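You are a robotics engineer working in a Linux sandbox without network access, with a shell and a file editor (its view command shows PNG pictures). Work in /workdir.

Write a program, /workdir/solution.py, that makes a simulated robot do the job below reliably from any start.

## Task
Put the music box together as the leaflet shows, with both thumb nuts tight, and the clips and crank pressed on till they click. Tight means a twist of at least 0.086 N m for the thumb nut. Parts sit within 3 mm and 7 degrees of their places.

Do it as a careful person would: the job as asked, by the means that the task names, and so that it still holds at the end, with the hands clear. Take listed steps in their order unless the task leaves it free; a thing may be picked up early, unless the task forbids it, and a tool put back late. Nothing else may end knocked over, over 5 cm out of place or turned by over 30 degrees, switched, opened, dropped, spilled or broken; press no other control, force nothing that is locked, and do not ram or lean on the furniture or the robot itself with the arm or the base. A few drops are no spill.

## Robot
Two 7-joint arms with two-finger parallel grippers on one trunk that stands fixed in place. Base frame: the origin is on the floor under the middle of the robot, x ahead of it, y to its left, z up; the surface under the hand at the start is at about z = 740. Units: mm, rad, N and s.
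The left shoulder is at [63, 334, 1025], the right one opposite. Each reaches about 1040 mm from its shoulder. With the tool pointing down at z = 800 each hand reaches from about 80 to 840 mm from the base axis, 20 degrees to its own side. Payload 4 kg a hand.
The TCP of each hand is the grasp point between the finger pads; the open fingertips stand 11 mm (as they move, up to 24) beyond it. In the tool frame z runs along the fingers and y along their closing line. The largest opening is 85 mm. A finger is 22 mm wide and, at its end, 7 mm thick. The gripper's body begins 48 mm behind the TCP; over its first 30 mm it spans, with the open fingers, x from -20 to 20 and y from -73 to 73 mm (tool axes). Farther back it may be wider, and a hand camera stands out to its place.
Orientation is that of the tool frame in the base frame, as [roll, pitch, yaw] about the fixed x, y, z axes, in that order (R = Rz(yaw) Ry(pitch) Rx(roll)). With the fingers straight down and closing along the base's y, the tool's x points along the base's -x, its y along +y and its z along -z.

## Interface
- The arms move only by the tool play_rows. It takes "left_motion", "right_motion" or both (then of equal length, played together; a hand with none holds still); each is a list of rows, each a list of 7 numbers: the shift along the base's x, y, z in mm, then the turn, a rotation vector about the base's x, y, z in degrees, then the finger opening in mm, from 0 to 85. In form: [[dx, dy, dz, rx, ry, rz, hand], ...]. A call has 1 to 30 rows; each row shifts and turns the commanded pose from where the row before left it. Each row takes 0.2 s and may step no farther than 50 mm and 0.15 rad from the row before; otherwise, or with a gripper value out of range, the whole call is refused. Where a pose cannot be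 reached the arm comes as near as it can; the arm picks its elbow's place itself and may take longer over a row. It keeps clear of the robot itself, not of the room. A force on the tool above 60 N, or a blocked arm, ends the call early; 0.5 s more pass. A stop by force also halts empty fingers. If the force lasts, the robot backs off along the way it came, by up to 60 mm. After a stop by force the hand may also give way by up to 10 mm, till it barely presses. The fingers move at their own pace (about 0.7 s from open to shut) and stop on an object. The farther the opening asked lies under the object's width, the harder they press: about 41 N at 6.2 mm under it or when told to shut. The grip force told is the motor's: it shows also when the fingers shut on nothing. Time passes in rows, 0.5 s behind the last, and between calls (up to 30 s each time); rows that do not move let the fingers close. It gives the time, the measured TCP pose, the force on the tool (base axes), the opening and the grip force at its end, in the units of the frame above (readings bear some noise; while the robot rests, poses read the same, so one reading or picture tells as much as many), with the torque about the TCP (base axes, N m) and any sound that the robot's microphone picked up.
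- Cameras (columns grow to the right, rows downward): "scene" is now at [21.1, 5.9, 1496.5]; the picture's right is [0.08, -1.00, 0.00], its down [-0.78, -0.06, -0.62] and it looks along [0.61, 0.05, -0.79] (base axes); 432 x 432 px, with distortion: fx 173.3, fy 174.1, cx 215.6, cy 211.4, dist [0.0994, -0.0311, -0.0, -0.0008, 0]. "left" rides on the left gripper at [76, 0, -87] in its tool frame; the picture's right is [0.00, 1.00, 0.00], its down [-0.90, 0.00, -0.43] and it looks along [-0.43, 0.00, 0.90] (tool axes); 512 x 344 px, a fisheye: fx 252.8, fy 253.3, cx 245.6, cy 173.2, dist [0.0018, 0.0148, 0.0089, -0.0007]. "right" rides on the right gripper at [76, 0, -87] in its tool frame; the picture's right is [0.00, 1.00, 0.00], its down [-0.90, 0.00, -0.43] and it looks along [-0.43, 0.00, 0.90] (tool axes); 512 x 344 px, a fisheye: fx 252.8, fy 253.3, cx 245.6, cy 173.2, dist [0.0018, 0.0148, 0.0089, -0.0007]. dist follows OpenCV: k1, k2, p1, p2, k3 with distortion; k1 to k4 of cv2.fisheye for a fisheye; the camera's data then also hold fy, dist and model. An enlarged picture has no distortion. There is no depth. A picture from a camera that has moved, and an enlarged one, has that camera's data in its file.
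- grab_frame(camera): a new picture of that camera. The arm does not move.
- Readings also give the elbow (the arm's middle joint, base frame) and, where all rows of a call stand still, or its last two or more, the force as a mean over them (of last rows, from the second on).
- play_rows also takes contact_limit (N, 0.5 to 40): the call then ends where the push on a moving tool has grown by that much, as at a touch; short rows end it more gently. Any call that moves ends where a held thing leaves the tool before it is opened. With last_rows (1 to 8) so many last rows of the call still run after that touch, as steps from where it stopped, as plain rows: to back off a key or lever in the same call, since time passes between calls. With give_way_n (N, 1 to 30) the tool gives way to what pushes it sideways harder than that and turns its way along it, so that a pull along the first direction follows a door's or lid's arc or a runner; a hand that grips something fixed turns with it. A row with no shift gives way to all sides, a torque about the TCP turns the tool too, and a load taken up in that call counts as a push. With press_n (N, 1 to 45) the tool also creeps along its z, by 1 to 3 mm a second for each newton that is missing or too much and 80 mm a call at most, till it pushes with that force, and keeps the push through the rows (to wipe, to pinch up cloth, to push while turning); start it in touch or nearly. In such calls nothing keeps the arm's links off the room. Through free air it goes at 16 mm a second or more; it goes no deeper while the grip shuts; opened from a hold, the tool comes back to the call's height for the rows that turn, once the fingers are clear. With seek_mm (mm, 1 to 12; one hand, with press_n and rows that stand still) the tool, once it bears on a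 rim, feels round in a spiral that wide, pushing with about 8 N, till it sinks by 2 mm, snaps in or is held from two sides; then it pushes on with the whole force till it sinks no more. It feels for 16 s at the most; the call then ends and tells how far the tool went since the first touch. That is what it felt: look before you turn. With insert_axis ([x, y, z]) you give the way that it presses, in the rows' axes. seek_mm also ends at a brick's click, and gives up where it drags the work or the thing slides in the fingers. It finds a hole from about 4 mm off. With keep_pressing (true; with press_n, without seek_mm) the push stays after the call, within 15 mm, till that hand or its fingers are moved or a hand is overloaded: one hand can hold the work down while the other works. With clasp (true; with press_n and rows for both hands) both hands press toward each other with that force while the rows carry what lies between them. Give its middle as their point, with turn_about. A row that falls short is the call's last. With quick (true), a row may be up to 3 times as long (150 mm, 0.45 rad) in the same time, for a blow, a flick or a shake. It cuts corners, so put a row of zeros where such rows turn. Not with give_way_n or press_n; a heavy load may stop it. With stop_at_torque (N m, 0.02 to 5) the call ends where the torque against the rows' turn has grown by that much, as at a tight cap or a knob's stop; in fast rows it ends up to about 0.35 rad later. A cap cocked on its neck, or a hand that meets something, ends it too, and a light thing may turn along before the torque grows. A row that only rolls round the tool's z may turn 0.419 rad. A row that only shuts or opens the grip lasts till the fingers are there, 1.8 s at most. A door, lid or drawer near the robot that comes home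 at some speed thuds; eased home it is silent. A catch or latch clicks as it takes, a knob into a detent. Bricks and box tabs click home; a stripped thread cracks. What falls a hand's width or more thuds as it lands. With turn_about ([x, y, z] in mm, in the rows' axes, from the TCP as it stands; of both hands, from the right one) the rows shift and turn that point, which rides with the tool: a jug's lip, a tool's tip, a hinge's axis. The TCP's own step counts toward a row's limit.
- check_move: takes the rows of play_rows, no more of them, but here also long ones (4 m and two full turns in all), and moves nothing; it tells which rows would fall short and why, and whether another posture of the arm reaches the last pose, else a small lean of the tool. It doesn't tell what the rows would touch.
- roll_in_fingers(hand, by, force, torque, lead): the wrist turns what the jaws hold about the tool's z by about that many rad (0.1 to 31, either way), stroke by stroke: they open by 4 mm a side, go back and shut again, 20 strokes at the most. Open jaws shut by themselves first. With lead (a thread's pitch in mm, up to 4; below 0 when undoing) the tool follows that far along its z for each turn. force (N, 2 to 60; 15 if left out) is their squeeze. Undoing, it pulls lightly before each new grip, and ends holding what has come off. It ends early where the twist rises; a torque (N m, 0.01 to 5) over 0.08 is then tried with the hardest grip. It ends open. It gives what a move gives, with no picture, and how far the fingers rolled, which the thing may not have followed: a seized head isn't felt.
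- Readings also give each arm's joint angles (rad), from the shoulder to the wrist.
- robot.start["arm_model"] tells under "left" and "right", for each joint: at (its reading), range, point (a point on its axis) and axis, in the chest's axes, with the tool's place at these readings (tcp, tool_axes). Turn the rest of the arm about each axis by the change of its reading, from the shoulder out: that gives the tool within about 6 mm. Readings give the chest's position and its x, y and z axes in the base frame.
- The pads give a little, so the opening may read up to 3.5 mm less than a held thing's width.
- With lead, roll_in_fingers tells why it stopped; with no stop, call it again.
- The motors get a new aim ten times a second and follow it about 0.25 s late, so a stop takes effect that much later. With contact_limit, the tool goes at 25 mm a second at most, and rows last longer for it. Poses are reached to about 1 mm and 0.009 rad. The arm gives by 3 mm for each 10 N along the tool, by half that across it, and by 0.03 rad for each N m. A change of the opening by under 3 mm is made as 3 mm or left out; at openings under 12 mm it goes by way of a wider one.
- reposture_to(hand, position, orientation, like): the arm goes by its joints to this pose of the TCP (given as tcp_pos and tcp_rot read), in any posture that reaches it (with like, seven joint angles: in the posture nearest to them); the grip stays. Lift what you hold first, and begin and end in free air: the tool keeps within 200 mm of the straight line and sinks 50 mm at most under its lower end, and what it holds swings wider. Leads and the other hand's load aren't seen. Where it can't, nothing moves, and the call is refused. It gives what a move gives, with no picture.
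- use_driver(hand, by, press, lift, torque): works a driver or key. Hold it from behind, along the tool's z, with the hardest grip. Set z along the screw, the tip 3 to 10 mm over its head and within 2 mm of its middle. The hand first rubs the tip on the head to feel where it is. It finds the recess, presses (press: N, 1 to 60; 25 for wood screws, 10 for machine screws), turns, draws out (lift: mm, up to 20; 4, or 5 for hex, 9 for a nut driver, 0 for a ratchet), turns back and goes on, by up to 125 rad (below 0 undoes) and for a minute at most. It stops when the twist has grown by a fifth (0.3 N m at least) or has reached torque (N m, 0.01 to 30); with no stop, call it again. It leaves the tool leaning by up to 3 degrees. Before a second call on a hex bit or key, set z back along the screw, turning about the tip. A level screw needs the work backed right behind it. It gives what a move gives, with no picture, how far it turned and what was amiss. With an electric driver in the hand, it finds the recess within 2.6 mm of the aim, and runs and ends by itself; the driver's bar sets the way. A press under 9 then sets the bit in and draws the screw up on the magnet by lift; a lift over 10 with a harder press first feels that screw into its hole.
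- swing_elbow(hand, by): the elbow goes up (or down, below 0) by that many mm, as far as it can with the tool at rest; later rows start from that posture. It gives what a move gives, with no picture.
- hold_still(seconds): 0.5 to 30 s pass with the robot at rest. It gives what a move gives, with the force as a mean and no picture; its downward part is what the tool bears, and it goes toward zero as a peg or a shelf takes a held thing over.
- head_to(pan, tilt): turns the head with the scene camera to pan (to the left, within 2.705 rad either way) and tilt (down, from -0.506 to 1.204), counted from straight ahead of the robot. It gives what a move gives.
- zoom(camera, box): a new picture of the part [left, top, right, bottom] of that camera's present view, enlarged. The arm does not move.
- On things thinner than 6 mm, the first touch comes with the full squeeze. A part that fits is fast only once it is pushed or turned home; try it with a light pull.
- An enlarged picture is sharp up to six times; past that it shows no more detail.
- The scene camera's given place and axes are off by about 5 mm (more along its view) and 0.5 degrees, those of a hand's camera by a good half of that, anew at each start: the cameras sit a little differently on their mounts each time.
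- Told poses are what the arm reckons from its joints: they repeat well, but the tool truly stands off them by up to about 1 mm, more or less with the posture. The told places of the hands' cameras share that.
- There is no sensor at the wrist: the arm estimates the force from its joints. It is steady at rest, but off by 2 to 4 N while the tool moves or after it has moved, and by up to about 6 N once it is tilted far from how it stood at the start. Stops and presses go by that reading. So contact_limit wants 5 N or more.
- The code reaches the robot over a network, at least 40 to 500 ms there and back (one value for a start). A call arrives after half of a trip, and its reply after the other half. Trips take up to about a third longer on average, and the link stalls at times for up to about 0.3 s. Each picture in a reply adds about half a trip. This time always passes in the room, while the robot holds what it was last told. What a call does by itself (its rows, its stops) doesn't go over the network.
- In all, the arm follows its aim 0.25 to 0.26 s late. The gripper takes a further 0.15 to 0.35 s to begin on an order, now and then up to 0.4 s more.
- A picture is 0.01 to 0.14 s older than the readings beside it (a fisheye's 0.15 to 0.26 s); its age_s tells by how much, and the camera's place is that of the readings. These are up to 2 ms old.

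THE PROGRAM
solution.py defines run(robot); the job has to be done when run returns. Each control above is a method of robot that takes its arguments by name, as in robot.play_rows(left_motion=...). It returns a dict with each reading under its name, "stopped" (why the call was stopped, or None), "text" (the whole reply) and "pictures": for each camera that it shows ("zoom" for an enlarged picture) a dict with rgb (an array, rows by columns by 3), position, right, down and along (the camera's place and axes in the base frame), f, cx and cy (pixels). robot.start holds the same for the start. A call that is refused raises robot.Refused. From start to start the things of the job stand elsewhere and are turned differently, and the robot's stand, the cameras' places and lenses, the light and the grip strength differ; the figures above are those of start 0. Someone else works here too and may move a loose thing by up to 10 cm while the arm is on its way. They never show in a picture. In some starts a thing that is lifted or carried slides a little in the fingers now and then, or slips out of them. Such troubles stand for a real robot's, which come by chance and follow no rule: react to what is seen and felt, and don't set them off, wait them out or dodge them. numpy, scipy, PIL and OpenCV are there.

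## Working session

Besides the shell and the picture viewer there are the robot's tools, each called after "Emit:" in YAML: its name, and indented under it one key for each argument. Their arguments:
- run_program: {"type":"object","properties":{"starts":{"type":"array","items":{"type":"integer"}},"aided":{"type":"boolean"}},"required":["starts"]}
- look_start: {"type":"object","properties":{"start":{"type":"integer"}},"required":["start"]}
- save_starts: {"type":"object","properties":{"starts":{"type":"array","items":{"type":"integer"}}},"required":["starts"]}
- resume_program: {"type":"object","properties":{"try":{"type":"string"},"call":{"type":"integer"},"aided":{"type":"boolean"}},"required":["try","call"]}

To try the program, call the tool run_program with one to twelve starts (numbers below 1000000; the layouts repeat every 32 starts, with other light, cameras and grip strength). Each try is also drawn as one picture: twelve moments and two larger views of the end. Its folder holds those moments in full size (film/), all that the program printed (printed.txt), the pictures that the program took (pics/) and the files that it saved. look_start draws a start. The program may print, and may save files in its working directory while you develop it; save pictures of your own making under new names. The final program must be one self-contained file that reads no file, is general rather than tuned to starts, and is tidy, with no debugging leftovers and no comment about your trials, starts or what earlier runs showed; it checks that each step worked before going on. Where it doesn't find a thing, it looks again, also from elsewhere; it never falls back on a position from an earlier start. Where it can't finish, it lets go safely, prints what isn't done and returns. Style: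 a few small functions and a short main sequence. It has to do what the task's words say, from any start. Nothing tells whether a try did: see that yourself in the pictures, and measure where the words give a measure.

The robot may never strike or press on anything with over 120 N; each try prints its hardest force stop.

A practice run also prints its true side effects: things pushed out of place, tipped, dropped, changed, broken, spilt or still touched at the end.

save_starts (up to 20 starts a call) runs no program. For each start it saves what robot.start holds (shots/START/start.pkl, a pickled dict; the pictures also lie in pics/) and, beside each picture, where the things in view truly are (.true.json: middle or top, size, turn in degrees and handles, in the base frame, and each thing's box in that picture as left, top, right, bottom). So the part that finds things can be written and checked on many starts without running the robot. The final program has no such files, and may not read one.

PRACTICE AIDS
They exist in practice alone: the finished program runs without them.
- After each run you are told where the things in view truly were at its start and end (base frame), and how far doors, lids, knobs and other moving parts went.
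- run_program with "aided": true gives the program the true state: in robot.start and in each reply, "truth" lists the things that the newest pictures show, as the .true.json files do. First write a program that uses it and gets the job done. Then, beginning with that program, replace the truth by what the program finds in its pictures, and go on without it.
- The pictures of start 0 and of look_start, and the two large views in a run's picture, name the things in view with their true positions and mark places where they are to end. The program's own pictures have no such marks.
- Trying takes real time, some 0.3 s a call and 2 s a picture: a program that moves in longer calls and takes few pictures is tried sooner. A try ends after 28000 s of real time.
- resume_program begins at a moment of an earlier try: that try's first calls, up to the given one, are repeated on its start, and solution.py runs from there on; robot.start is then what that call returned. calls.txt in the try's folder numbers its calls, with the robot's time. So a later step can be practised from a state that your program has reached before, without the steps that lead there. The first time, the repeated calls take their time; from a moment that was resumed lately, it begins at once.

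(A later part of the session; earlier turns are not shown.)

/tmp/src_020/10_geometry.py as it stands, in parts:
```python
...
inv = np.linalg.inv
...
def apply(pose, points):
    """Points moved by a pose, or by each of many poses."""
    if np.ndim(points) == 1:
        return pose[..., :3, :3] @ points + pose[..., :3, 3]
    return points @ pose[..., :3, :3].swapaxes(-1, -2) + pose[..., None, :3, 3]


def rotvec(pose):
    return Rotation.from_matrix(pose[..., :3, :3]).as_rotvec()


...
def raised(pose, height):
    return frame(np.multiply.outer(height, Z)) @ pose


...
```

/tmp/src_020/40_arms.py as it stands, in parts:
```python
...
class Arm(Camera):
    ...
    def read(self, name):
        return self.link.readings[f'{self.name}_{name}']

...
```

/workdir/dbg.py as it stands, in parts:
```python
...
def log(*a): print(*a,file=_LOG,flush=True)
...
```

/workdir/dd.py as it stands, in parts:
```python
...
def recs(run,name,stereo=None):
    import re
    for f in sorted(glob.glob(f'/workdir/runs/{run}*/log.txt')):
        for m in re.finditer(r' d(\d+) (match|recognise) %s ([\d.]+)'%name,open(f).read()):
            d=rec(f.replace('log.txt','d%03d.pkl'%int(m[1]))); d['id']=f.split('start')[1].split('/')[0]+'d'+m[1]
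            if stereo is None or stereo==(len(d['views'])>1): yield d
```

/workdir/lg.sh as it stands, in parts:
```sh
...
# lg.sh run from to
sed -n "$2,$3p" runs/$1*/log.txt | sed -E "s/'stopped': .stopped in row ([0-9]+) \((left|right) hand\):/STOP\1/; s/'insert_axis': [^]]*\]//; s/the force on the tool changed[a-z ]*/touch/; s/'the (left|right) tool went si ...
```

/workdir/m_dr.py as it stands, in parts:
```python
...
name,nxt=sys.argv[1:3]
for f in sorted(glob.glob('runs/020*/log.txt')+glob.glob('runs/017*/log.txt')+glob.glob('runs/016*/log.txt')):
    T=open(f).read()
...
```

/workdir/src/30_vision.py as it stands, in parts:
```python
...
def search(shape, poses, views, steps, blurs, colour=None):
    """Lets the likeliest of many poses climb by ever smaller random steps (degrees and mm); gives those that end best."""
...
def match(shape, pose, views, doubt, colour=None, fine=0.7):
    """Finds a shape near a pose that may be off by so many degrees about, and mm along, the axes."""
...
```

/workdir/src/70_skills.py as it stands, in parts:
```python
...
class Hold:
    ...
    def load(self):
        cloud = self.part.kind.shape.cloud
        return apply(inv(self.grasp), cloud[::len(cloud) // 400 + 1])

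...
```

Emit:
run_program:
  starts: [38,39,41,42,43,45,46,47,49,51,82,66]
  aided: true

```text
start 38: the program ran to its end; ended at 1611 s after 502 calls; force stops 0; side effects: none; picture: runs/021_start38/film.png
truly, at the start (base frame, mm): pin cylinder middle [703.0, 346.0, 772.0], turned 0.0 degrees; comb block middle [546.0, 358.0, 758.0], turned -130.0 degrees; steel comb middle [520.0, 254.0, 759.0], turned -90.0 degrees; flywheel middle [429.0, 51.0, 759.0], turned -4.0 degrees; trinket drawer middle [748.0, -303.0, 761.0], turned 164.0 degrees; clear cover middle [638.0, -323.0, 789.0], turned 89.0 degrees; bearing clip middle [465.0, 327.0, 754.0], turned 111.0 degrees; bearing clip middle [716.0, 208.0, 754.0], turned -131.0 degrees; thumb nut middle [527.0, 168.0, 755.0], turned 13.0 degrees; thumb nut middle [519.0, 447.0, 755.0], turned 126.0 degrees; crank middle [474.0, -237.0, 763.0], turned -42.0 degrees; music box work board middle [604.0, 44.0, 758.0], turned -90.0 degrees; music box case middle [649.0, 44.0, 789.0], turned -90.0 degrees
truly, at the end (base frame, mm): pin cylinder middle [671.0, 14.0, 818.0], turned 1.0 degrees; comb block middle [618.0, 38.0, 804.0], turned -88.0 degrees; steel comb middle [630.0, 39.0, 817.0], turned -89.0 degrees; flywheel middle [625.0, 115.0, 813.0], turned 56.0 degrees; trinket drawer middle [608.0, 46.0, 769.0], turned -89.0 degrees; clear cover middle [652.0, 46.0, 828.0], turned -89.0 degrees; bearing clip middle [670.0, 97.0, 825.0], turned 90.0 degrees; bearing clip middle [671.0, -15.0, 825.0], turned -90.0 degrees; thumb nut middle [618.0, 62.0, 827.0], turned -34.0 degrees; thumb nut middle [619.0, 14.0, 827.0], turned 35.0 degrees; crank middle [672.0, -85.0, 806.0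], turned 1.0 degrees
The music box is put together.

start 39: the program ran to its end; ended at 1700 s after 585 calls; force stops 0; side effects: none; picture: runs/021_start39/film.png
truly, at the start (base frame, mm): pin cylinder middle [658.0, 246.0, 772.0], turned -5.0 degrees; comb block middle [396.0, 112.0, 758.0], turned 89.0 degrees; steel comb middle [468.0, 171.0, 759.0], turned -95.0 degrees; flywheel middle [475.0, -276.0, 767.0], turned -20.0 degrees; trinket drawer middle [447.0, -389.0, 767.0], turned -5.0 degrees; clear cover middle [649.0, -365.0, 789.0], turned 6.0 degrees; bearing clip middle [687.0, 26.0, 754.0], turned 49.0 degrees; bearing clip middle [601.0, 390.0, 748.0], turned 69.0 degrees; thumb nut middle [395.0, 379.0, 748.0], turned -164.0 degrees; thumb nut middle [408.0, 282.0, 755.0], turned 86.0 degrees; crank middle [517.0, -361.0, 763.0], turned -157.0 degrees; music box case middle [578.0, -49.0, 789.0], turned -95.0 degrees; music box work board middle [533.0, -46.0, 758.0], turned -95.0 degrees
truly, at the end (base frame, mm): pin cylinder middle [593.0, -86.0, 818.0], turned -3.0 degrees; comb block middle [542.0, -57.0, 804.0], turned 87.0 degrees; steel comb middle [553.0, -58.0, 817.0], turned -94.0 degrees; flywheel middle [556.0, 19.0, 813.0], turned -83.0 degrees; trinket drawer middle [533.0, -48.0, 769.0], turned -94.0 degrees; clear cover middle [576.0, -52.0, 828.0], turned -94.0 degrees; bearing clip middle [598.0, -3.0, 825.0], turned 82.0 degrees; bearing clip middle [591.0, -115.0, 825.0], turned -94.0 degrees; thumb nut middle [541.0, -81.0, 827.0], turned -162.0 degrees; thumb nut middle [544.0, -33.0, 827.0], turned 121.0 degrees; crank middle [585.0, -185.0, 806.0], turned -3.0 degrees
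Trying again: the right arm was stopped in row 18 (right hand): the held thing left the tool; the commanded pose is now the measured one.
Trying again: the left arm was stopped in row 14 (left hand): the held thing left the tool; the commanded pose is now the measured one.
Trying again: the right arm was stopped in row 23 (right hand): the held thing left the tool; the commanded pose is now the measured one.
Trying again: the clear cover is not in the fingers.
The music box is put together.

start 41: the program ran to its end; ended at 1583 s after 521 calls; force stops 0; side effects: none; picture: runs/021_start41/film.png
truly, at the start (base frame, mm): pin cylinder middle [666.0, 299.0, 772.0], turned 1.0 degrees; comb block middle [736.0, 230.0, 756.0], turned -126.0 degrees; steel comb middle [484.0, 204.0, 759.0], turned -89.0 degrees; flywheel middle [747.0, -36.0, 759.0], turned 110.0 degrees; trinket drawer middle [472.0, -410.0, 761.0], turned -141.0 degrees; clear cover middle [670.0, -353.0, 789.0], turned 108.0 degrees; bearing clip middle [420.0, 108.0, 754.0], turned -2.0 degrees; bearing clip middle [399.0, 356.0, 752.0], turned -179.0 degrees; thumb nut middle [584.0, 222.0, 755.0], turned -141.0 degrees; thumb nut middle [657.0, 176.0, 755.0], turned 157.0 degrees; crank middle [464.0, -276.0, 763.0], turned 166.0 degrees; music box case middle [617.0, -4.0, 789.0], turned -89.0 degrees; music box work board middle [572.0, -5.0, 758.0], turned -89.0 degrees
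truly, at the end (base frame, mm): pin cylinder middle [636.0, -38.0, 818.0], turned 0.0 degrees; comb block middle [584.0, -12.0, 804.0], turned -91.0 degrees; steel comb middle [596.0, -12.0, 817.0], turned -90.0 degrees; flywheel middle [593.0, 64.0, 813.0], turned -176.0 degrees; trinket drawer middle [575.0, -5.0, 769.0], turned -90.0 degrees; clear cover middle [618.0, -5.0, 828.0], turned -90.0 degrees; bearing clip middle [636.0, -67.0, 825.0], turned -90.0 degrees; bearing clip middle [637.0, 45.0, 825.0], turned 89.0 degrees; thumb nut middle [584.0, -37.0, 827.0], turned -131.0 degrees; thumb nut middle [585.0, 11.0, 827.0], turned 96.0 degrees; crank middle [635.0, -137.0, 806.0], turned 0.0 degrees
Trying again: the bearing clip is no longer where it was.
The music box is put together.

start 42: the program ran to its end; ended at 2051 s after 683 calls; force stops 0; side effects: none; picture: runs/021_start42/film.png
truly, at the start (base frame, mm): pin cylinder middle [704.0, 227.0, 772.0], turned 3.0 degrees; comb block middle [482.0, -42.0, 758.0], turned -19.0 degrees; steel comb middle [526.0, 126.0, 759.0], turned -87.0 degrees; flywheel middle [515.0, -112.0, 767.0], turned -54.0 degrees; trinket drawer middle [533.0, -508.0, 761.0], turned -127.0 degrees; clear cover middle [690.0, -401.0, 789.0], turned 60.0 degrees; bearing clip middle [439.0, 142.0, 748.0], turned 11.0 degrees; bearing clip middle [525.0, 251.0, 754.0], turned -78.0 degrees; thumb nut middle [771.0, 91.0, 755.0], turned -9.0 degrees; thumb nut middle [507.0, 47.0, 755.0], turned 123.0 degrees; crank middle [528.0, -397.0, 763.0], turned 156.0 degrees; music box work board middle [621.0, -79.0, 758.0], turned -87.0 degrees; music box case middle [666.0, -77.0, 789.0],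 turned -87.0 degrees
truly, at the end (base frame, mm): pin cylinder middle [694.0, -112.0, 818.0], turned 3.0 degrees; comb block middle [641.0, -89.0, 804.0], turned -88.0 degrees; steel comb middle [652.0, -89.0, 817.0], turned -88.0 degrees; flywheel middle [646.0, -12.0, 813.0], turned 6.0 degrees; trinket drawer middle [631.0, -81.0, 769.0], turned -88.0 degrees; clear cover middle [675.0, -80.0, 828.0], turned -88.0 degrees; bearing clip middle [695.0, -141.0, 825.0], turned 93.0 degrees; bearing clip middle [691.0, -29.0, 825.0], turned 92.0 degrees; thumb nut middle [642.0, -114.0, 827.0], turned -173.0 degrees; thumb nut middle [640.0, -66.0, 827.0], turned -145.0 degrees; crank middle [699.0, -212.0, 806.0], turned 3.0 degrees
Trying again: the steel comb does not sit right.
Trying again: the fingers missed the thumb nut.
Trying again: the trinket drawer does not go in.
The music box is put together.

start 43: the program ran to its end; ended at 1744 s after 615 calls; force stops 0; side effects: none; picture: runs/021_start43/film.png
truly, at the start (base frame, mm): pin cylinder middle [744.0, 309.0, 772.0], turned -4.0 degrees; comb block middle [460.0, 96.0, 757.0], turned 0.0 degrees; steel comb middle [554.0, 232.0, 759.0], turned -95.0 degrees; flywheel middle [626.0, -180.0, 767.0], turned 144.0 degrees; trinket drawer middle [598.0, -309.0, 761.0], turned -97.0 degrees; clear cover middle [742.0, -324.0, 789.0], turned 57.0 degrees; bearing clip middle [614.0, 324.0, 754.0], turned -9.0 degrees; bearing clip middle [566.0, 371.0, 754.0], turned 1.0 degrees; thumb nut middle [757.0, 170.0, 755.0], turned 96.0 degrees; thumb nut middle [494.0, 56.0, 755.0], turned 84.0 degrees; crank middle [487.0, -367.0, 763.0], turned -159.0 degrees; music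 box case middle [666.0, 13.0, 789.0], turned -95.0 degrees; music box work board middle [621.0, 16.0, 758.0], turned -95.0 degrees
truly, at the end (base frame, mm): pin cylinder middle [686.0, -21.0, 818.0], turned 176.0 degrees; comb block middle [636.0, 7.0, 804.0], turned -94.0 degrees; steel comb middle [647.0, 7.0, 817.0], turned -94.0 degrees; flywheel middle [649.0, 84.0, 813.0], turned 100.0 degrees; trinket drawer middle [626.0, 16.0, 769.0], turned -94.0 degrees; clear cover middle [670.0, 13.0, 828.0], turned -94.0 degrees; bearing clip middle [683.0, -50.0, 825.0], turned -94.0 degrees; bearing clip middle [692.0, 61.0, 825.0], turned 85.0 degrees; thumb nut middle [634.0, -16.0, 827.0], turned -112.0 degrees; thumb nut middle [637.0, 31.0, 827.0], turned 139.0 degrees; crank middle [679.0, -120.0, 806.0], turned -4.0 degrees
Trying again: the bearing clip is not in its seat.
Trying again: the right arm was stopped in row 10 (right hand): the held thing left the tool; the commanded pose is now the measured one.
Trying again: the clear cover is not in the fingers.
The music box is put together.

start 45: the program ran to its end; ended at 1842 s after 659 calls; force stops 0; side effects: none; picture: runs/021_start45/film.png
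truly, at the start (base frame, mm): pin cylinder middle [770.0, 319.0, 772.0], turned -4.0 degrees; comb block middle [521.0, 394.0, 758.0], turned -177.0 degrees; steel comb middle [581.0, 242.0, 759.0], turned -94.0 degrees; flywheel middle [499.0, 56.0, 767.0], turned 91.0 degrees; trinket drawer middle [500.0, -372.0, 761.0], turned 80.0 degrees; clear cover middle [682.0, -356.0, 789.0], turned 177.0 degrees; bearing clip middle [702.0, 179.0, 754.0], turned -70.0 degrees; bearing clip middle [638.0, 398.0, 754.0], turned 149.0 degrees; thumb nut middle [529.0, 236.0, 755.0], turned 151.0 degrees; thumb nut middle [841.0, 268.0, 748.0], turned -66.0 degrees; crank middle [577.0, -223.0, 763.0], turned -126.0 degrees; music box work board middle [648.0, 26.0, 758.0], turned -94.0 degrees; music box case middle [693.0, 22.0, 789.0], turned -94.0 degrees
truly, at the end (base frame, mm): pin cylinder middle [727.0, -5.0, 818.0], turned 179.0 degrees; comb block middle [676.0, 20.0, 804.0], turned 90.0 degrees; steel comb middle [687.0, 20.0, 817.0], turned -90.0 degrees; flywheel middle [684.0, 97.0, 813.0], turned -130.0 degrees; trinket drawer middle [665.0, 28.0, 769.0], turned -90.0 degrees; clear cover middle [709.0, 27.0, 828.0], turned -90.0 degrees; bearing clip middle [727.0, -34.0, 825.0], turned -90.0 degrees; bearing clip middle [728.0, 78.0, 825.0], turned 89.0 degrees; thumb nut middle [675.0, 44.0, 827.0], turned 133.0 degrees; thumb nut middle [675.0, -4.0, 827.0], turned -112.0 degrees; crank middle [727.0, -105.0, 806.0], turned -1.0 degrees
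Trying again: the pin cylinder does not sit right.
Trying again: the bearing clip is not in its seat.
Trying again: the thumb nut is no longer where it was.
The music box is put together.

start 46: the program ran to its end; ended at 1723 s after 520 calls; force stops 0; side effects: none; picture: runs/021_start46/film.png
truly, at the start (base frame, mm): pin cylinder middle [710.0, 228.0, 772.0], turned -2.0 degrees; comb block middle [450.0, 192.0, 758.0], turned 88.0 degrees; steel comb middle [524.0, 143.0, 759.0], turned -92.0 degrees; flywheel middle [765.0, -284.0, 759.0], turned 50.0 degrees; trinket drawer middle [485.0, -437.0, 765.0], turned -173.0 degrees; clear cover middle [625.0, -424.0, 789.0], turned 99.0 degrees; bearing clip middle [483.0, 255.0, 754.0], turned 153.0 degrees; bearing clip middle [764.0, 329.0, 754.0], turned -42.0 degrees; thumb nut middle [630.0, 74.0, 755.0], turned -169.0 degrees; thumb nut middle [739.0, 101.0, 755.0], turned 101.0 degrees; crank middle [744.0, -348.0, 755.0], turned -95.0 degrees; music box case middle [646.0, -71.0, 789.0], turned -92.0 degrees; music box work board middle [601.0, -70.0, 758.0], turned -92.0 degrees
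truly, at the end (base frame, mm): pin cylinder middle [666.0, -107.0, 818.0], turned -2.0 degrees; comb block middle [615.0, -80.0, 804.0], turned 88.0 degrees; steel comb middle [626.0, -80.0, 817.0], turned -93.0 degrees; flywheel middle [626.0, -4.0, 813.0], turned 109.0 degrees; trinket drawer middle [605.0, -72.0, 769.0], turned -92.0 degrees; clear cover middle [649.0, -73.0, 828.0], turned -93.0 degrees; bearing clip middle [664.0, -136.0, 825.0], turned -91.0 degrees; bearing clip middle [669.0, -24.0, 825.0], turned 87.0 degrees; thumb nut middle [616.0, -56.0, 827.0], turned -17.0 degrees; thumb nut middle [614.0, -104.0, 827.0], turned -156.0 degrees; crank middle [662.0, -207.0, 806.0], turned -2.0 degrees
The music box is put together.

start 47: the program ran to its end; ended at 1781 s after 621 calls; force stops 0; side effects: none; picture: runs/021_start47/film.png
truly, at the start (base frame, mm): pin cylinder middle [760.0, 276.0, 772.0], turned 1.0 degrees; comb block middle [560.0, 45.0, 758.0], turned -58.0 degrees; steel comb middle [578.0, 183.0, 759.0], turned -89.0 degrees; flywheel middle [491.0, -122.0, 759.0], turned 95.0 degrees; trinket drawer middle [547.0, -433.0, 763.0], turned -39.0 degrees; clear cover middle [838.0, -338.0, 788.0], turned -24.0 degrees; bearing clip middle [723.0, 161.0, 754.0], turned 75.0 degrees; bearing clip middle [811.0, 204.0, 754.0], turned 159.0 degrees; thumb nut middle [582.0, 373.0, 755.0], turned 48.0 degrees; thumb nut middle [693.0, 219.0, 755.0], turned 56.0 degrees; crank middle [538.0, -302.0, 763.0], turned -69.0 degrees; music box work board middle [664.0, -26.0, 758.0], turned -89.0 degrees; music box case middle [709.0, -26.0, 789.0], turned -89.0 degrees
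truly, at the end (base frame, mm): pin cylinder middle [733.0, -62.0, 818.0], turned 179.0 degrees; comb block middle [681.0, -36.0, 804.0], turned -90.0 degrees; steel comb middle [692.0, -36.0, 817.0], turned -90.0 degrees; flywheel middle [689.0, 40.0, 813.0], turned 20.0 degrees; trinket drawer middle [671.0, -29.0, 769.0], turned -90.0 degrees; clear cover middle [715.0, -30.0, 828.0], turned -90.0 degrees; bearing clip middle [733.0, -91.0, 825.0], turned 90.0 degrees; bearing clip middle [733.0, 21.0, 825.0], turned 89.0 degrees; thumb nut middle [681.0, -13.0, 827.0], turned 36.0 degrees; thumb nut middle [681.0, -61.0, 827.0], turned 30.0 degrees; crank middle [733.0, -161.0, 806.0], turned 0.0 degrees
Trying again: the left arm was stopped in row 13 (left hand): the held thing left the tool; the commanded pose is now the measured one.
Trying again: the trinket drawer does not go in.
The music box is put together.

start 49: the program ran to its end; ended at 1530 s after 550 calls; force stops 0; side effects: none; picture: runs/021_start49/film.png
truly, at the start (base frame, mm): pin cylinder middle [671.0, 263.0, 772.0], turned 7.0 degrees; comb block middle [526.0, 51.0, 758.0], turned 131.0 degrees; steel comb middle [500.0, 151.0, 759.0], turned -83.0 degrees; flywheel middle [658.0, -177.0, 767.0], turned -107.0 degrees; trinket drawer middle [542.0, -453.0, 764.0], turned -107.0 degrees; clear cover middle [720.0, -306.0, 789.0], turned 0.0 degrees; bearing clip middle [465.0, 268.0, 754.0], turned -95.0 degrees; bearing clip middle [727.0, 110.0, 754.0], turned 95.0 degrees; thumb nut middle [454.0, 129.0, 755.0], turned 16.0 degrees; thumb nut middle [568.0, 292.0, 755.0], turned -47.0 degrees; crank middle [632.0, -445.0, 763.0], turned -120.0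 degrees; music box case middle [652.0, -43.0, 789.0], turned -83.0 degrees; music box work board middle [608.0, -48.0, 758.0], turned -83.0 degrees
truly, at the end (base frame, mm): pin cylinder middle [677.0, -73.0, 818.0], turned 7.0 degrees; comb block middle [622.0, -55.0, 804.0], turned 97.0 degrees; steel comb middle [633.0, -53.0, 817.0], turned -83.0 degrees; flywheel middle [621.0, 22.0, 813.0], turned -137.0 degrees; trinket drawer middle [611.0, -48.0, 769.0], turned -83.0 degrees; clear cover middle [656.0, -43.0, 828.0], turned -83.0 degrees; bearing clip middle [680.0, -102.0, 825.0], turned -83.0 degrees; bearing clip middle [667.0, 9.0, 825.0], turned 95.0 degrees; thumb nut middle [619.0, -31.0, 827.0], turned -150.0 degrees; thumb nut middle [625.0, -79.0, 827.0], turned -39.0 degrees; crank middle [689.0, -172.0, 806.0], turned 7.0 degrees
Trying again: the right arm was stopped in row 6 (right hand): the held thing left the tool; the commanded pose is now the measured one.
Trying again: the thumb nut is no longer where it was.
Trying again: the right arm was stopped in row 11 (right hand): the held thing left the tool; the commanded pose is now the measured one.
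The music box is put together.

start 51: the program ran to its end; ended at 1571 s after 545 calls; force stops 0; side effects: none; picture: runs/021_start51/film.png
truly, at the start (base frame, mm): pin cylinder middle [678.0, 366.0, 772.0], turned 5.0 degrees; comb block middle [609.0, 334.0, 758.0], turned 146.0 degrees; steel comb middle [504.0, 259.0, 759.0], turned -85.0 degrees; flywheel middle [472.0, 77.0, 767.0], turned 135.0 degrees; trinket drawer middle [501.0, -244.0, 761.0], turned 66.0 degrees; clear cover middle [770.0, -244.0, 789.0], turned -174.0 degrees; bearing clip middle [610.0, 273.0, 754.0], turned -24.0 degrees; bearing clip middle [751.0, 147.0, 754.0], turned -25.0 degrees; thumb nut middle [407.0, 331.0, 748.0], turned -168.0 degrees; thumb nut middle [512.0, 194.0, 755.0], turned 150.0 degrees; crank middle [596.0, -213.0, 763.0], turned 36.0 degrees; music box case middle [650.0, 61.0, 789.0], turned -85.0 degrees; music box work board middle [606.0, 57.0, 758.0], turned -85.0 degrees
truly, at the end (base frame, mm): pin cylinder middle [674.0, 30.0, 818.0], turned 5.0 degrees; comb block middle [621.0, 51.0, 804.0], turned 95.0 degrees; steel comb middle [632.0, 52.0, 817.0], turned -85.0 degrees; flywheel middle [622.0, 128.0, 813.0], turned 90.0 degrees; trinket drawer middle [610.0, 58.0, 769.0], turned -85.0 degrees; clear cover middle [654.0, 62.0, 828.0], turned -85.0 degrees; bearing clip middle [667.0, 113.0, 825.0], turned 94.0 degrees; bearing clip middle [677.0, 1.0, 825.0], turned -85.0 degrees; thumb nut middle [622.0, 27.0, 827.0], turned -138.0 degrees; thumb nut middle [618.0, 75.0, 827.0], turned -175.0 degrees; crank middle [682.0, -69.0, 806.0], turned 5.0 degrees
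Trying again: the crank is not in its seat.
The music box is put together.

start 82: the program ran to its end; ended at 1559 s after 595 calls; force stops 0; side effects: none; picture: runs/021_start82/film.png
truly, at the start (base frame, mm): pin cylinder middle [628.0, 289.0, 772.0], turned 2.0 degrees; comb block middle [705.0, -98.0, 757.0], turned 6.0 degrees; steel comb middle [447.0, 192.0, 759.0], turned -88.0 degrees; flywheel middle [398.0, -450.0, 759.0], turned 50.0 degrees; trinket drawer middle [498.0, -385.0, 767.0], turned -102.0 degrees; clear cover middle [675.0, -373.0, 789.0], turned 169.0 degrees; bearing clip middle [585.0, 154.0, 754.0], turned -36.0 degrees; bearing clip middle [387.0, 314.0, 754.0], turned 11.0 degrees; thumb nut middle [658.0, 138.0, 755.0], turned 90.0 degrees; thumb nut middle [494.0, 128.0, 755.0], turned -60.0 degrees; crank middle [484.0, -298.0, 763.0], turned -72.0 degrees; music box case middle [582.0, -14.0, 789.0], turned -88.0 degrees; music box work board middle [537.0, -15.0, 758.0], turned -88.0 degrees; music box leaflet middle [888.0, 74.0, 873.0], turned -85.0 degrees
truly, at the end (base frame, mm): pin cylinder middle [605.0, -46.0, 818.0], turned 2.0 degrees; comb block middle [553.0, -23.0, 804.0], turned 91.0 degrees; steel comb middle [564.0, -23.0, 817.0], turned -89.0 degrees; flywheel middle [559.0, 54.0, 813.0], turned -55.0 degrees; trinket drawer middle [543.0, -15.0, 769.0], turned -88.0 degrees; clear cover middle [586.0, -14.0, 828.0], turned -88.0 degrees; bearing clip middle [607.0, -76.0, 825.0], turned -88.0 degrees; bearing clip middle [604.0, 36.0, 825.0], turned 91.0 degrees; thumb nut middle [553.0, 1.0, 827.0], turned -16.0 degrees; thumb nut middle [554.0, -47.0, 827.0], turned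 -51.0 degrees; crank middle [608.0, -146.0, 806.0], turned 1.0 degrees
Trying again: the trinket drawer does not go in.
The music box is put together.

start 66: the program ran to its end; ended at 1658 s after 632 calls; force stops 0; side effects: none; picture: runs/021_start66/film.png
truly, at the start (base frame, mm): pin cylinder middle [762.0, 317.0, 772.0], turned -2.0 degrees; comb block middle [514.0, 311.0, 758.0], turned 60.0 degrees; steel comb middle [576.0, 232.0, 759.0], turned -92.0 degrees; flywheel middle [512.0, -2.0, 767.0], turned 22.0 degrees; trinket drawer middle [521.0, -332.0, 765.0], turned -136.0 degrees; clear cover middle [800.0, -330.0, 788.0], turned -63.0 degrees; bearing clip middle [528.0, 451.0, 751.0], turned 88.0 degrees; bearing clip middle [811.0, 239.0, 754.0], turned 55.0 degrees; thumb nut middle [579.0, 164.0, 755.0], turned 5.0 degrees; thumb nut middle [527.0, 109.0, 755.0], turned -81.0 degrees; crank middle [654.0, -260.0, 763.0], turned -5.0 degrees; music box work board middle [652.0, 20.0, 758.0], turned -92.0 degrees; music box case middle [697.0, 18.0, 789.0], turned -92.0 degrees
truly, at the end (base frame, mm): pin cylinder middle [729.0, -12.0, 818.0], turned 179.0 degrees; comb block middle [677.0, 14.0, 804.0], turned 89.0 degrees; steel comb middle [689.0, 14.0, 817.0], turned -91.0 degrees; flywheel middle [687.0, 91.0, 813.0], turned 53.0 degrees; trinket drawer middle [667.0, 23.0, 769.0], turned -91.0 degrees; clear cover middle [711.0, 21.0, 828.0], turned -91.0 degrees; bearing clip middle [731.0, 71.0, 825.0], turned 90.0 degrees; bearing clip middle [728.0, -41.0, 825.0], turned -91.0 degrees; thumb nut middle [677.0, -10.0, 827.0], turned 59.0 degrees; thumb nut middle [678.0, 38.0, 827.0], turned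 167.0 degrees; crank middle [728.0, -111.0, 806.0], turned -1.0 degrees
Trying again: the pin cylinder does not sit right.
Trying again: the bearing clip is not in its seat.
Trying again: the left arm was stopped in row 12 (left hand): the held thing left the tool; the commanded pose is now the measured one.
Trying again: the right arm was stopped in row 6 (right hand): the held thing left the tool; the commanded pose is now the measured one.
The music box is put together.
```

```bash
cd /workdir; cp -r src /tmp/src_021; awk '/===== fill pin/,/TROUBLE/' runs/021_start45/log.txt | sed -E "s/ +/ /g; s/'stopped': 'stopped in row/stop/" | cut -c1-190
```

```text
===== fill pin cylinder t 249.2
PLAN pin cylinder cost 1.98 left w31.4 last=True from [ 55. 302. 24.] tilts 41 30 end [18. -6. 70.] cpu 1
85 l play n3 d[0. 0. 0.] -> [-66.44 322.22 141.9 ] F[ 1.2 0.7 -1.4] g38.9/0 dj0.12 
86 l play n14 d[ 93.14 23.09 -66.71] -> [ 24.54 352.33 74.4 ] F[ 1.4 -1.7 -1. ] g38.9/0 dj0.34 
 d21 match cylinder 0.64 at [ 53.97 302.87 25.22] moved [-0.66 1.01 1.29] [ 0.03 0. -0.35]
88 l play n2 d[ 7.36 0.64 -10.88] -> [ 32.3 353.12 63.2 ] F[ 0.4 -0.5 0.1] g38.9/0 dj0.34 
89 l play n14 d[ 14.51 -0.68 -25.66] -> [ 47.25 352.96 38.3 ] F[-0.9 -0.4 0.2] g38.9/0 dj0.35 {'contact_limit': 7} 
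90 l play n3 d[0. 0. 0.] -> [ 47.25 353.06 38.7 ] F[-0.7 -0.6 0.8] g32.0/42 dj0.35 
 TRUTH pin cylinder [ 43. 302. 48.] {'yaw': 24.0, 'tilt': 94}
91 l play n14 d[-14.99 1.19 25.96] -> [ 32.94 353.97 64.6 ] F[ 2.7 0.1 -1.9] g32.0/42 dj0.36 {'contact_limit': 15} 
 d22 match cylinder 0.63 at [ 42.55 302.24 48.05] moved [ 2.7 -1.34 -3.29] [3.13 0. 1.47]
 TRUTH pin cylinder [ 17. -34. 123.] {'yaw': 174.0, 'tilt': 91}
93 l play n14 d[ -40.37 -332.75 74.23] -> [ 16.71 18.47 139. ] F[ 0.5 -1.3 -2.5] g32.0/41 dj0.12 
 d23 match cylinder 0.59 at [ 17.28 -34.12 122.55] moved [-0.04 0.13 0.06] [ 0.05 0. -0.01]
 d24 match case 0.83 at [ 0.22 0.29 42.57] moved [0.37 0.29 0.07] [-0.02 -0.03 0.02]
 TRUTH pin cylinder [ 19. -32. 92.] {'yaw': 174.0, 'tilt': 91}
96 l play n4 d[ 1.76 0.67 -31.07] -> [ 18.64 19.52 107.7 ] F[ 1.5 1.8 -1.5] g32.0/42 dj0.12 
 d25 match cylinder 0.60 at [ 18.79 -33.14 91.32] moved [-0. 0.04 -0.15] [ 0.13 0. -0.01]
 d26 match case 0.83 at [-0.07 0.18 42.62] moved [-0.31 -0.09 0.12] [-0.03 -0.07 0.02]
 TRUTH pin cylinder [ 18. -33. 83.] {'yaw': 175.0, 'tilt': 90}
99 l play n3 d[-0.63 -0.25 -8.67] -> [18.24 19.49 98.5 ] F[ 1.3 -1.6 -0.9] g31.7/42 dj0.12 
 d27 match cylinder 0.64 at [ 18.87 -33.04 82.85] moved [0.09 0.13 0.13] [-0.07 -0. 0.07]
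 d28 match case 0.84 at [ 0.01 0.35 42.53] moved [0.03 0.2 0.03] [ 0. -0.11 -0.01]
102 l play n2 d[-0.23 -0.26 0.44] -> [ 17.62 18.34 100.2 ] F[ 1.3 -0.2 -1.3] g31.7/41 dj0.12 
 TRUTH pin cylinder [ 18. -33. 79.] {'yaw': -173.0, 'tilt': 85}
103 l play n12 d[ -0. -0. -18.8] -> [17.64 18.14 90.5 ] F[ 2.3 -0.4 0.4] g31.7/42 dj0.13 {'contact_limit': 7} {stop 9 (left hand): the force on the tool changed by as much as w'}
104 l play n3 d[0. 0. 0.] -> [18.41 18.5 90.4 ] F[-0.3 0.9 -0.6] g38.9/0 dj0.12 
105 l play n14 d[-0.14 0.01 30. ] -> [ 18.02 18.47 120.1 ] F[ 1.4 -0.4 0.3] g38.9/0 dj0.12 {'contact_limit': 15} 
106 l play n14 d[-86.88 17.72 120.44] -> [-69.86 29.31 240.2 ] F[ 0.2 -0.8 -0.3] g38.9/0 dj0.06 
107 l play n3 d[0. 0. 0.] -> [-69.76 29.32 240.2 ] F[ 0.2 -0.9 -0.3] g85.1/0 dj0.06 
109 l play n6 d[ 28.53 -77.04 16.54] -> [-35.6 -45.1 256.2] F[ 1.3 -0.2 0.1] g85.1/0 dj0.07 
 d29 match case 0.73 at [-0.12 0.33 41.96] moved [-0.2 -0.03 -0.54] [-0.27 -0.41 -0.04]
 d30 match cylinder 0.70 at [ 18.13 -33.87 77.09] moved [ 0.32 -0.82 7.09] [-5.1 -0. -0.81]
112 l play n8 d[-13.95 50.22 -3.46] -> [-53.76 3.56 253.4 ] F[ 2.4 -1. -0.2] g85.1/0 dj0.02 
114 l play n6 d[-11.91 -81.65 -14.24] -> [-59.32 -78.7 239. ] F[ 2.3 -2.2 0.1] g85.1/0 dj0.03 
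 d31 match case 0.83 at [-0.19 0.25 42.1 ] moved [-0.37 0.12 -0.4 ] [0.23 0.06 0.09]
 d32 match cylinder 0.70 at [ 17.87 -33.56 76.02] moved [-0.15 -0.22 6.39] [-4.29 -0. -0.76]
117 l repo n1 d[0 0 0] -> [-403.52 509.02 290.4 ] F[ 1.4 -0.5 0.4] g85.1/0 dj0.09 
TROUBLE the pin cylinder does not sit right
```

```bash
cd /workdir && awk '/===== fill pin/,/TROUBLE/' runs/021_start66/log.txt | sed -E "s/ +/ /g; s/'stopped': 'stopped in row/stop/" | cut -c1-190 | sed -n '2,3p;9,34p'
```

```text
PLAN pin cylinder cost 1.95 left w31.4 last=True from [ 56. 301. 25.] tilts 41 30 end [18. -6. 70.] cpu 1
105 l play n3 d[0. 0. 0.] -> [ 79.96 200.88 138.86] F[0.2 0.2 0.1] g38.0/0 dj0.02 
 TRUTH pin cylinder [ 38. 302. 56.] {'yaw': -47.0, 'tilt': 81}
111 l play n14 d[-15.06 0.56 25.94] -> [ 33.13 352.59 64.26] F[ 0.1 -2.2 -2.6] g32.0/41 dj0.28 {'contact_limit': 15} 
 d24 match cylinder 0.65 at [ 37.14 301.72 56.64] moved [-2.98 0.35 4.4 ] [-9.53 0.04 -5.84]
 TRUTH pin cylinder [ 19. -34. 123.] {'yaw': 178.0, 'tilt': 90}
113 l play n14 d[ -26.56 -337.65 76.87] -> [ 18.03 13.59 141.86] F[ 0.1 -0.4 -1.7] g32.0/41 dj0.13 
 d25 match cylinder 0.72 at [ 18.27 -34.51 123.55] moved [ 0.31 0.01 -0.08] [-0.04 0. 0.32]
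 d26 match case 0.85 at [-0.1 -0.69 43.84] moved [ 0.05 -0.69 1.34] [-0.06 0.14 -0.04]
 TRUTH pin cylinder [ 17. -34. 91.] {'yaw': 177.0, 'tilt': 90}
116 l play n12 d[ -0.18 -0.11 -31.41] -> [ 17.32 13.97 109.96] F[ 0. -0.4 -2. ] g32.0/41 dj0.13 
 d27 match cylinder 0.72 at [ 17.24 -34.08 91.84] moved [-0.04 0.07 0.06] [0. 0. 0.02]
 d28 match case 0.84 at [ 0.27 -0.49 43.94] moved [0.48 0.25 1.44] [-0.04 0.08 0.02]
 TRUTH pin cylinder [ 18. -34. 84.] {'yaw': 177.0, 'tilt': 90}
119 l play n2 d[ 1.14 -0.31 -7.88] -> [ 18.52 13.81 103.26] F[-0.2 -0.7 -2.2] g32.0/41 dj0.13 
 d29 match cylinder 0.71 at [ 18.29 -34.17 84.85] moved [ 0.01 -0.01 -0. ] [0. 0. 0.05]
 d30 match case 0.83 at [ 0.28 -0.58 43.81] moved [ 0.07 -0.06 1.31] [-0.03 0.14 0.01]
122 l play n2 d[ 0.03 -0.21 -1.26] -> [ 18.32 13.8 100.76] F[ 0.1 -1.3 -0.5] g32.0/41 dj0.13 
 TRUTH pin cylinder [ 19. -35. 79.] {'yaw': -168.0, 'tilt': 85}
123 l play n12 d[ -0. 0. -18.8] -> [18.95 13.02 94.66] F[ 0.3 -1.1 1.1] g32.0/41 dj0.12 {'contact_limit': 7} {stop 7 (left hand): the force on the tool changed by as much as w'}
124 l play n3 d[0. 0. 0.] -> [18.95 13.02 94.56] F[-0.3 -0.4 -0.6] g38.8/0 dj0.12 
125 l play n15 d[-0.1 0. 30. ] -> [ 18.25 12.9 124.46] F[-0.5 -1.4 -0.9] g38.8/0 dj0.13 {'contact_limit': 15} 
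126 l play n13 d[-84.71 19.8 109.07] -> [-67.28 30.23 233.66] F[-0.4 -0.4 -0.8] g38.8/0 dj0.19 
127 l play n3 d[0. 0. 0.] -> [-67.18 30.23 233.46] F[-0.6 -1. -0.4] g85.2/0 dj0.18 
129 l play n6 d[ 31.68 -76.47 16.58] -> [-32.82 -45.25 249.76] F[ 0.3 -1.7 0.6] g85.2/0 dj0.19 
 d31 match case 0.74 at [-0.62 -0.45 42.37] moved [-0.79 0.16 -0.13] [-0.41 -0.16 -0.02]
 d32 match cylinder 0.70 at [ 17.37 -35.17 77.68] moved [-0.06 -1.42 7.48] [-4.63 -0. -0.31]
132 l play n8 d[-15.05 50.87 -3.39] -> [-49.44 5.51 246.56] F[ 0. 0.3 -0.1] g85.2/0 dj0.13 
```

```bash
cd /workdir && for s in 42 47 82; do echo "#### $s"; awk '/===== fill trinket/,/===== fill crank/' runs/021_start$s/log.txt | grep -E "PLAN|TROUBLE|match (drawer)|TRUTH trinket|contact_limit': (7|10|14)" | sed -E "s/ +/ /g; s/\{'stopped.*/STOP/; s/ dj[0-9.]+//; s/\{'contact_limit': //; s/ play n[0-9]+//; s/ g[0-9.]+\/[0-9]+//" | awk '/match drawer/{m=$0; next} /TRUTH/{t=$0; next} {if($0~/ d\[ ?3[0-9]\./) print substr(m,1,60), t; t=""; print}' | cut -c1-150 | head -36; done
```

```text
#### 42
PLAN trinket drawer cost 0.93 right w54.0 last=True from [-157. -422. 13.] tilts 10 0 end [-98. 2. 10.] cpu 1
427 r d[ 1.76 2.67 -29.74] -> [-166.23 -417.86 22.55] F[-1.6 0.5 -1.1] 7} 
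437 l d[ 1.22 -0.52 -11.72] -> [ 17.87 61.9 109.33] F[-2.2 -0.5 1.6] 7} 
 d130 match drawer 0.75 at [-112.4 1.67 21.68] moved [0.08 0  TRUTH trinket drawer [-111. 1. 21.] {'yaw': -87.0, 'tilt': 0}
450 r d[38.94 2.12 0. ] -> [-122.19 1.15 30.45] F[-0.1 -0.7 0.6] 7} STOP
 d132 match drawer 0.72 at [-115.31 2.03 22.43] moved [0. 0. 
457 r d[38.94 2.12 0. ] -> [-121.85 1.83 30.15] F[-1. 0.4 -0.8] 7} STOP
 d134 match drawer 0.72 at [-115.35 2.9 22.42] moved [0.02 0 
464 r d[38.94 2.09 0. ] -> [-121.58 -0.49 30.05] F[-1.9 0.5 -1.2] 7} STOP
 d136 match drawer 0.72 at [-115.73 -0.06 21.97] moved [-0.0  TRUTH trinket drawer [-116. -1. 22.] {'yaw': -87.0, 'tilt': 0}
471 r d[38.95 2.07 0. ] -> [-121.39 1.1 30.95] F[-2. -0.6 -1.6] 7} STOP
 d138 match drawer 0.72 at [-114.9 2.32 23.52] moved [-0.04  
478 r d[38.95 2.03 0. ] -> [-121.02 0.58 29.65] F[-3.2 0.5 -0.8] 7} STOP
 d140 match drawer 0.71 at [-114.83 1.3 21.67] moved [-0.03   TRUTH trinket drawer [-108. 3. 22.] {'yaw': -87.0, 'tilt': 0}
485 r d[38.95 2.02 0. ] -> [-120.68 2.97 30.85] F[-2.7 1. -2. ] 7} STOP
 d142 match drawer 0.74 at [-113.71 3.56 22.79] moved [-0.04  TRUTH trinket drawer [-112. -3. 22.] {'yaw': -87.0, 'tilt': 0}
492 r d[38.95 2. 0. ] -> [-120.59 -2.55 30.35] F[-2. 2. 0.7] 7} STOP
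 d144 match drawer 0.74 at [-113.47 -1.63 22.31] moved [-0.0 
499 r d[38.95 1.95 0. ] -> [-120.31 0.74 31.55] F[-1.9 2.5 1.4] 7} STOP
 d146 match drawer 0.73 at [-113.36 1.27 23.81] moved [ 0.03  TRUTH trinket drawer [-107. 0. 20.] {'yaw': -87.0, 'tilt': 1}
506 r d[38.95 1.96 0. ] -> [-119.85 0.02 28.85] F[-2.9 -1.1 1. ] 7} STOP
TROUBLE the trinket drawer does not go in
517 r d[ -0.14 -0.46 -21.69] -> [ -81.71 -229.94 22.65] F[-0.3 -1.3 2.8] 7} 
PLAN trinket drawer cost 1.01 right w54.0 last=True from [ -72. -238. 14.] tilts 1 0 end [-95. -0. 10.] cpu 0
533 r d[ 0.17 -0.32 -29.99] -> [ -81.29 -229.57 22.15] F[ 0.8 0.2 -1.2] 7} 
542 l d[ -0.23 -0.52 -11.22] -> [ 21.06 59.91 109.43] F[-1.4 0.4 1.6] 7} 
 d157 match drawer 0.74 at [-109.52 0.36 21.79] moved [0.07   TRUTH trinket drawer [-73. -1. 22.] {'yaw': -87.0, 'tilt': 0}
555 r d[38.96 1.86 0. ] -> [-85.61 -0.28 30.65] F[-1. 0.4 -0.1] 7} 
561 r d[47.3 3.08 0.03] -> [-100.04 1.32 40.25] F[-3.3 -0.5 1.4] 7} STOP
562 r d[ 6.2 -1.32 -0.07] -> [-100.05 1.12 40.15] F[-3.7 -0.8 1.1] 7} STOP
#### 47
PLAN trinket drawer cost 1.12 right w54.0 last=True from [-167. -405. 16.] tilts 9 0 end [-100. 0. 10.] cpu 1
394 r d[ -3.32 2.38 -29.64] -> [-173.57 -414.99 26.21] F[ 0.1 0.1 -0.5] 7} 
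404 l d[ -0.07 -0.37 -10.39] -> [ 18.19 60.13 109.4 ] F[2.2 0.1 2.5] 7} 
 d118 match drawer 0.76 at [-111.78 -0.23 22.58] moved [0.07  TRUTH trinket drawer [-112. -1. 23.] {'yaw': -90.0, 'tilt': 0}
417 r d[39. 0.41 -0. ] -> [-121.41 -0.72 34.71] F[-0.2 0.5 0.2] 7} STOP
 d120 match drawer 0.75 at [-115. -0.42 22.43] moved [-0.07  
424 r d[39. 0.37 -0. ] -> [-121.19 0.68 35.71] F[-0.5 0.5 0. ] 7} STOP
 d122 match drawer 0.75 at [-114.6 0.92 23.28] moved [-0.01  
431 r d[39. 0.37 -0. ] -> [-120.92 -1.23 35.51] F[-0.2 -0.3 -0.4] 7} STOP
 d124 match drawer 0.76 at [-114.36 -1.64 22.97] moved [-0.  
438 r d[39. 0.33 -0. ] -> [-120.79 0.57 36.41] F[-0.9 0.7 -0.8] 7} STOP
 d126 match drawer 0.76 at [-113.32 0.15 24.06] moved [-0.01 
445 r d[39. 0.29 -0. ] -> [-120.21 -0.94 34.31] F[-0.8 0.3 -0.4] 7} STOP
 d128 match drawer 0.77 at [-113.98 -1.14 22.11] moved [-0.   TRUTH trinket drawer [-108. 1. 23.] {'yaw': -90.0, 'tilt': 1}
452 r d[39. 0.28 -0. ] -> [-120.18 1.66 35.11] F[-0.3 0.3 -1.3] 7} STOP
 d130 match drawer 0.76 at [-114.38 2.08 22.45] moved [-0. 0  TRUTH trinket drawer [-108. -3. 23.] {'yaw': -90.0, 'tilt': 0}
459 r d[39. 0.26 -0. ] -> [-119.93 -2.24 35.21] F[-0.4 0.9 -1.3] 7} STOP
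 d132 match drawer 0.72 at [-112.32 -2.93 23.02] moved [ 0.0 
466 r d[39. 0.24 -0. ] -> [-119.9 0.06 37.21] F[-1.1 0.4 -0.6] 7} STOP
 d134 match drawer 0.76 at [-112.79 -0.84 24.64] moved [-0.0 
473 r d[39. 0.24 -0. ] -> [-119.2 -0.15 33.51] F[-0.9 1. -0.4] 7} STOP
TROUBLE the trinket drawer does not go in
484 r d[ 0.04 0.29 -21.6 ] -> [-143.64 -113.45 27.21] F[-0.5 0.2 4.3] 7} 
PLAN trinket drawer cost 1.03 right w54.0 last=True from [-135. -105. 14.] tilts 2 0 end [-96. -1. 10.] cpu 0
500 r d[ 0.08 -0.06 -30.16] -> [-142.52 -111.86 22.41] F[1.1 1.5 1. ] 7} 
509 l d[ -0.92 -0.49 -10.49] -> [ 22.07 58.09 109. ] F[3.8 0.5 0.9] 7} 
 d145 match drawer 0.73 at [-108.74 -1.15 22.39] moved [0.03  TRUTH trinket drawer [-72. -2. 22.] {'yaw': -90.0, 'tilt': 0}
522 r d[39. 0.17 -0. ] -> [-82. -0.52 30.41] F[ 1.3 0.4 -2.1] 7} 
528 r d[46.94 -0.01 -0.23] -> [-98.72 -1.31 39.51] F[-0.3 -0.4 0.6] 7} STOP
529 r d[5.84 0.19 0.67] -> [-98.62 -1.31 39.51] F[-0.8 -0.5 0.5] 7} STOP
#### 82
PLAN trinket drawer cost 0.72 right w54.0 last=True from [ -95. -368. 19.] tilts 3 0 end [-100. 2. 10.] cpu 1
373 r d[ -0.16 -0.23 -30.08] -> [-103.78 -365.27 28.33] F[-1.1 -0.3 -0.5] 7} 
383 l d[ -0.15 -0.34 -11.8 ] -> [ 19.85 61.93 110.01] F[-1.8 0.1 5.3] 7} 
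 d114 match drawer 0.75 at [-112.16 1.68 22.23] moved [0.06   TRUTH trinket drawer [-112. 1. 22.] {'yaw': -88.0, 'tilt': 1}
396 r d[38.98 1.31 -0. ] -> [-119.05 1.91 31.23] F[-3. -1.3 -0.8] 7} STOP
 d116 match drawer 0.75 at [-112.31 2.47 21.63] moved [-0.02 
403 r d[38.98 1.26 -0. ] -> [-119.14 2.31 30.93] F[-3.4 -0.6 0.2] 7} STOP
 d118 match drawer 0.75 at [-115.02 2.02 22.12] moved [-0.01  TRUTH trinket drawer [-110. -1. 22.] {'yaw': -89.0, 'tilt': 1}
410 r d[38.98 1.31 -0. ] -> [-118.81 0.1 31.13] F[-2.4 -0.1 -1.2] 7} STOP
 d120 match drawer 0.74 at [-114.07 -0.54 22.63] moved [-0.0  TRUTH trinket drawer [-115. -2. 22.] {'yaw': -88.0, 'tilt': 0}
417 r d[38.98 1.29 -0. ] -> [-118.25 1.78 32.33] F[-2.3 0.2 -0.8] 7} STOP
 d122 match drawer 0.73 at [-114.63 1.97 23.75] moved [0.01  
424 r d[38.98 1.27 -0. ] -> [-118.65 1.9 30.53] F[-3.4 -0.9 -0.2] 7} STOP
 d124 match drawer 0.75 at [-112.96 1.18 21.69] moved [-0.02  TRUTH trinket drawer [-108. 3. 22.] {'yaw': -88.0, 'tilt': 1}
431 r d[38.98 1.28 -0. ] -> [-118.27 4.39 31.23] F[-5.4 -1. 0.1] 7} STOP
 d126 match drawer 0.75 at [-113.77 4.29 22.49] moved [-0.01 
438 r d[38.98 1.23 -0. ] -> [-118.44 -0.91 30.83] F[-4.3 -1.7 -1.2] 7} STOP
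 d128 match drawer 0.74 at [-113.77 -1.2 22.16] moved [ 0.01 
445 r d[38.98 1.23 -0. ] -> [-118.09 0.58 33.03] F[-2.3 -1. -0.2] 7} STOP
 d130 match drawer 0.73 at [-113.22 1.61 23.73] moved [ 0.01 
452 r d[38.98 1.2 -0. ] -> [-118.07 1.38 29.13] F[-4.4 0.9 0.2] 7} STOP
TROUBLE the trinket drawer does not go in
462 r d[ -0.26 0.18 -22.26] -> [-142.71 6.67 23.13] F[-1.9 -0.6 0.9] 7} STOP
463 r d[-0.16 0.28 -2.36] -> [-142.5 6.87 23.13] F[-1.7 -0.9 2.9] 7} 
PLAN trinket drawer cost 0.93 right w54.0 last=True from [-135. -0. 14.] tilts 2 0 end [-97. -0. 10.] cpu 0
479 r d[ 0.34 0.06 -30.04] -> [-142.41 6.77 22.43] F[-1.4 -0.8 0.2] 7} 
488 l d[ -0.71 0. -11.3 ] -> [ 20.99 59.89 110.01] F[-1.1 1. 5.4] 7} 
 d141 match drawer 0.73 at [-110.9 0.66 22.13] moved [0.07 0  TRUTH trinket drawer [-72. 0. 21.] {'yaw': -88.0, 'tilt': 0}
501 r d[38.98 1.16 -0. ] -> [-82.45 1.23 30.13] F[-4. -2.7 -1.2] 7} 
507 r d[46.18 1.43 0.56] -> [-99.96 1.19 39.63] F[-1.9 -0.8 -0.7] 7} STOP
508 r d[6.18 0.03 0.56] -> [-99.86 1.19 39.53] F[-3.5 -0.7 1.3] 7} STOP
```

```bash
cd /workdir && cat > m_dr2.py <<'EOF'
from dd import *
import re,sys
np.set_printoptions(precision=2,suppress=True,linewidth=200)
vec=lambda s:np.array(s.split(),float)
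R=[]
for f in sorted(glob.glob('runs/02*/log.txt')+glob.glob('runs/017*/log.txt')):
    T=open(f).read()
    if '===== fill trinket' not in T: continue
    T=T.split('===== fill trinket')[1].split('===== fill crank')[0]
    dr=ca=None; out=''
    for l in T.split('\n'):
        m=re.search(r' d(\d+) match (drawer|case)',l)
        if m:
            if m[2]=='drawer': dr=int(m[1])
            else: ca=int(m[1])
        m=re.match(r"\d+ (.) play n\d+ d\[(.*?)\] -> \[(.*?)\].*contact_limit': 7",l)
        if m and 38<vec(m[2])[0]<39.5:
            D,C=(pickle.load(open(f.replace('log.txt','d%03d.pkl'%n),'rb')) for n in (dr,ca))
            tool=D['views'][0]['tool']; g=inv(tool)@D['pose']; end=tool.copy(); end[:3,3]=vec(m[3])
            case=raised(C['pose'],-C['pose'][2,3]/2)
            p=inv(case)@end@g; tip=apply(p,np.array([66,0,0.]))-(-68,0,10.4); ok=tip[0]>10
            R.append((ok,*tip,*np.degrees(rotvec(p)),C['pose'][2,3])); out+='+' if ok else '-'
    print(f[5:-8].replace('start',''),out,end='; ')
R=np.array(R); print()
for ok in (1,0): print(ok,(R[:,0]==ok).sum(),'mean',R[R[:,0]==ok].mean(0),'sd',R[R[:,0]==ok].std(0))
import matplotlib; matplotlib.use('Agg'); import matplotlib.pyplot as P
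P.figure(figsize=(6,5)); P.scatter(R[:,2],R[:,3],c=['g' if o else 'r' for o in R[:,0]]); P.grid(); P.savefig('v/a.png')
EOF
python3 m_dr2.py 2>&1 | tail -5
```

```text
Traceback (most recent call last):
  File "/workdir/m_dr2.py", line 26, in <module>
    import matplotlib; matplotlib.use('Agg'); import matplotlib.pyplot as P
    ^^^^^^^^^^^^^^^^^
ModuleNotFoundError: No module named 'matplotlib'
```

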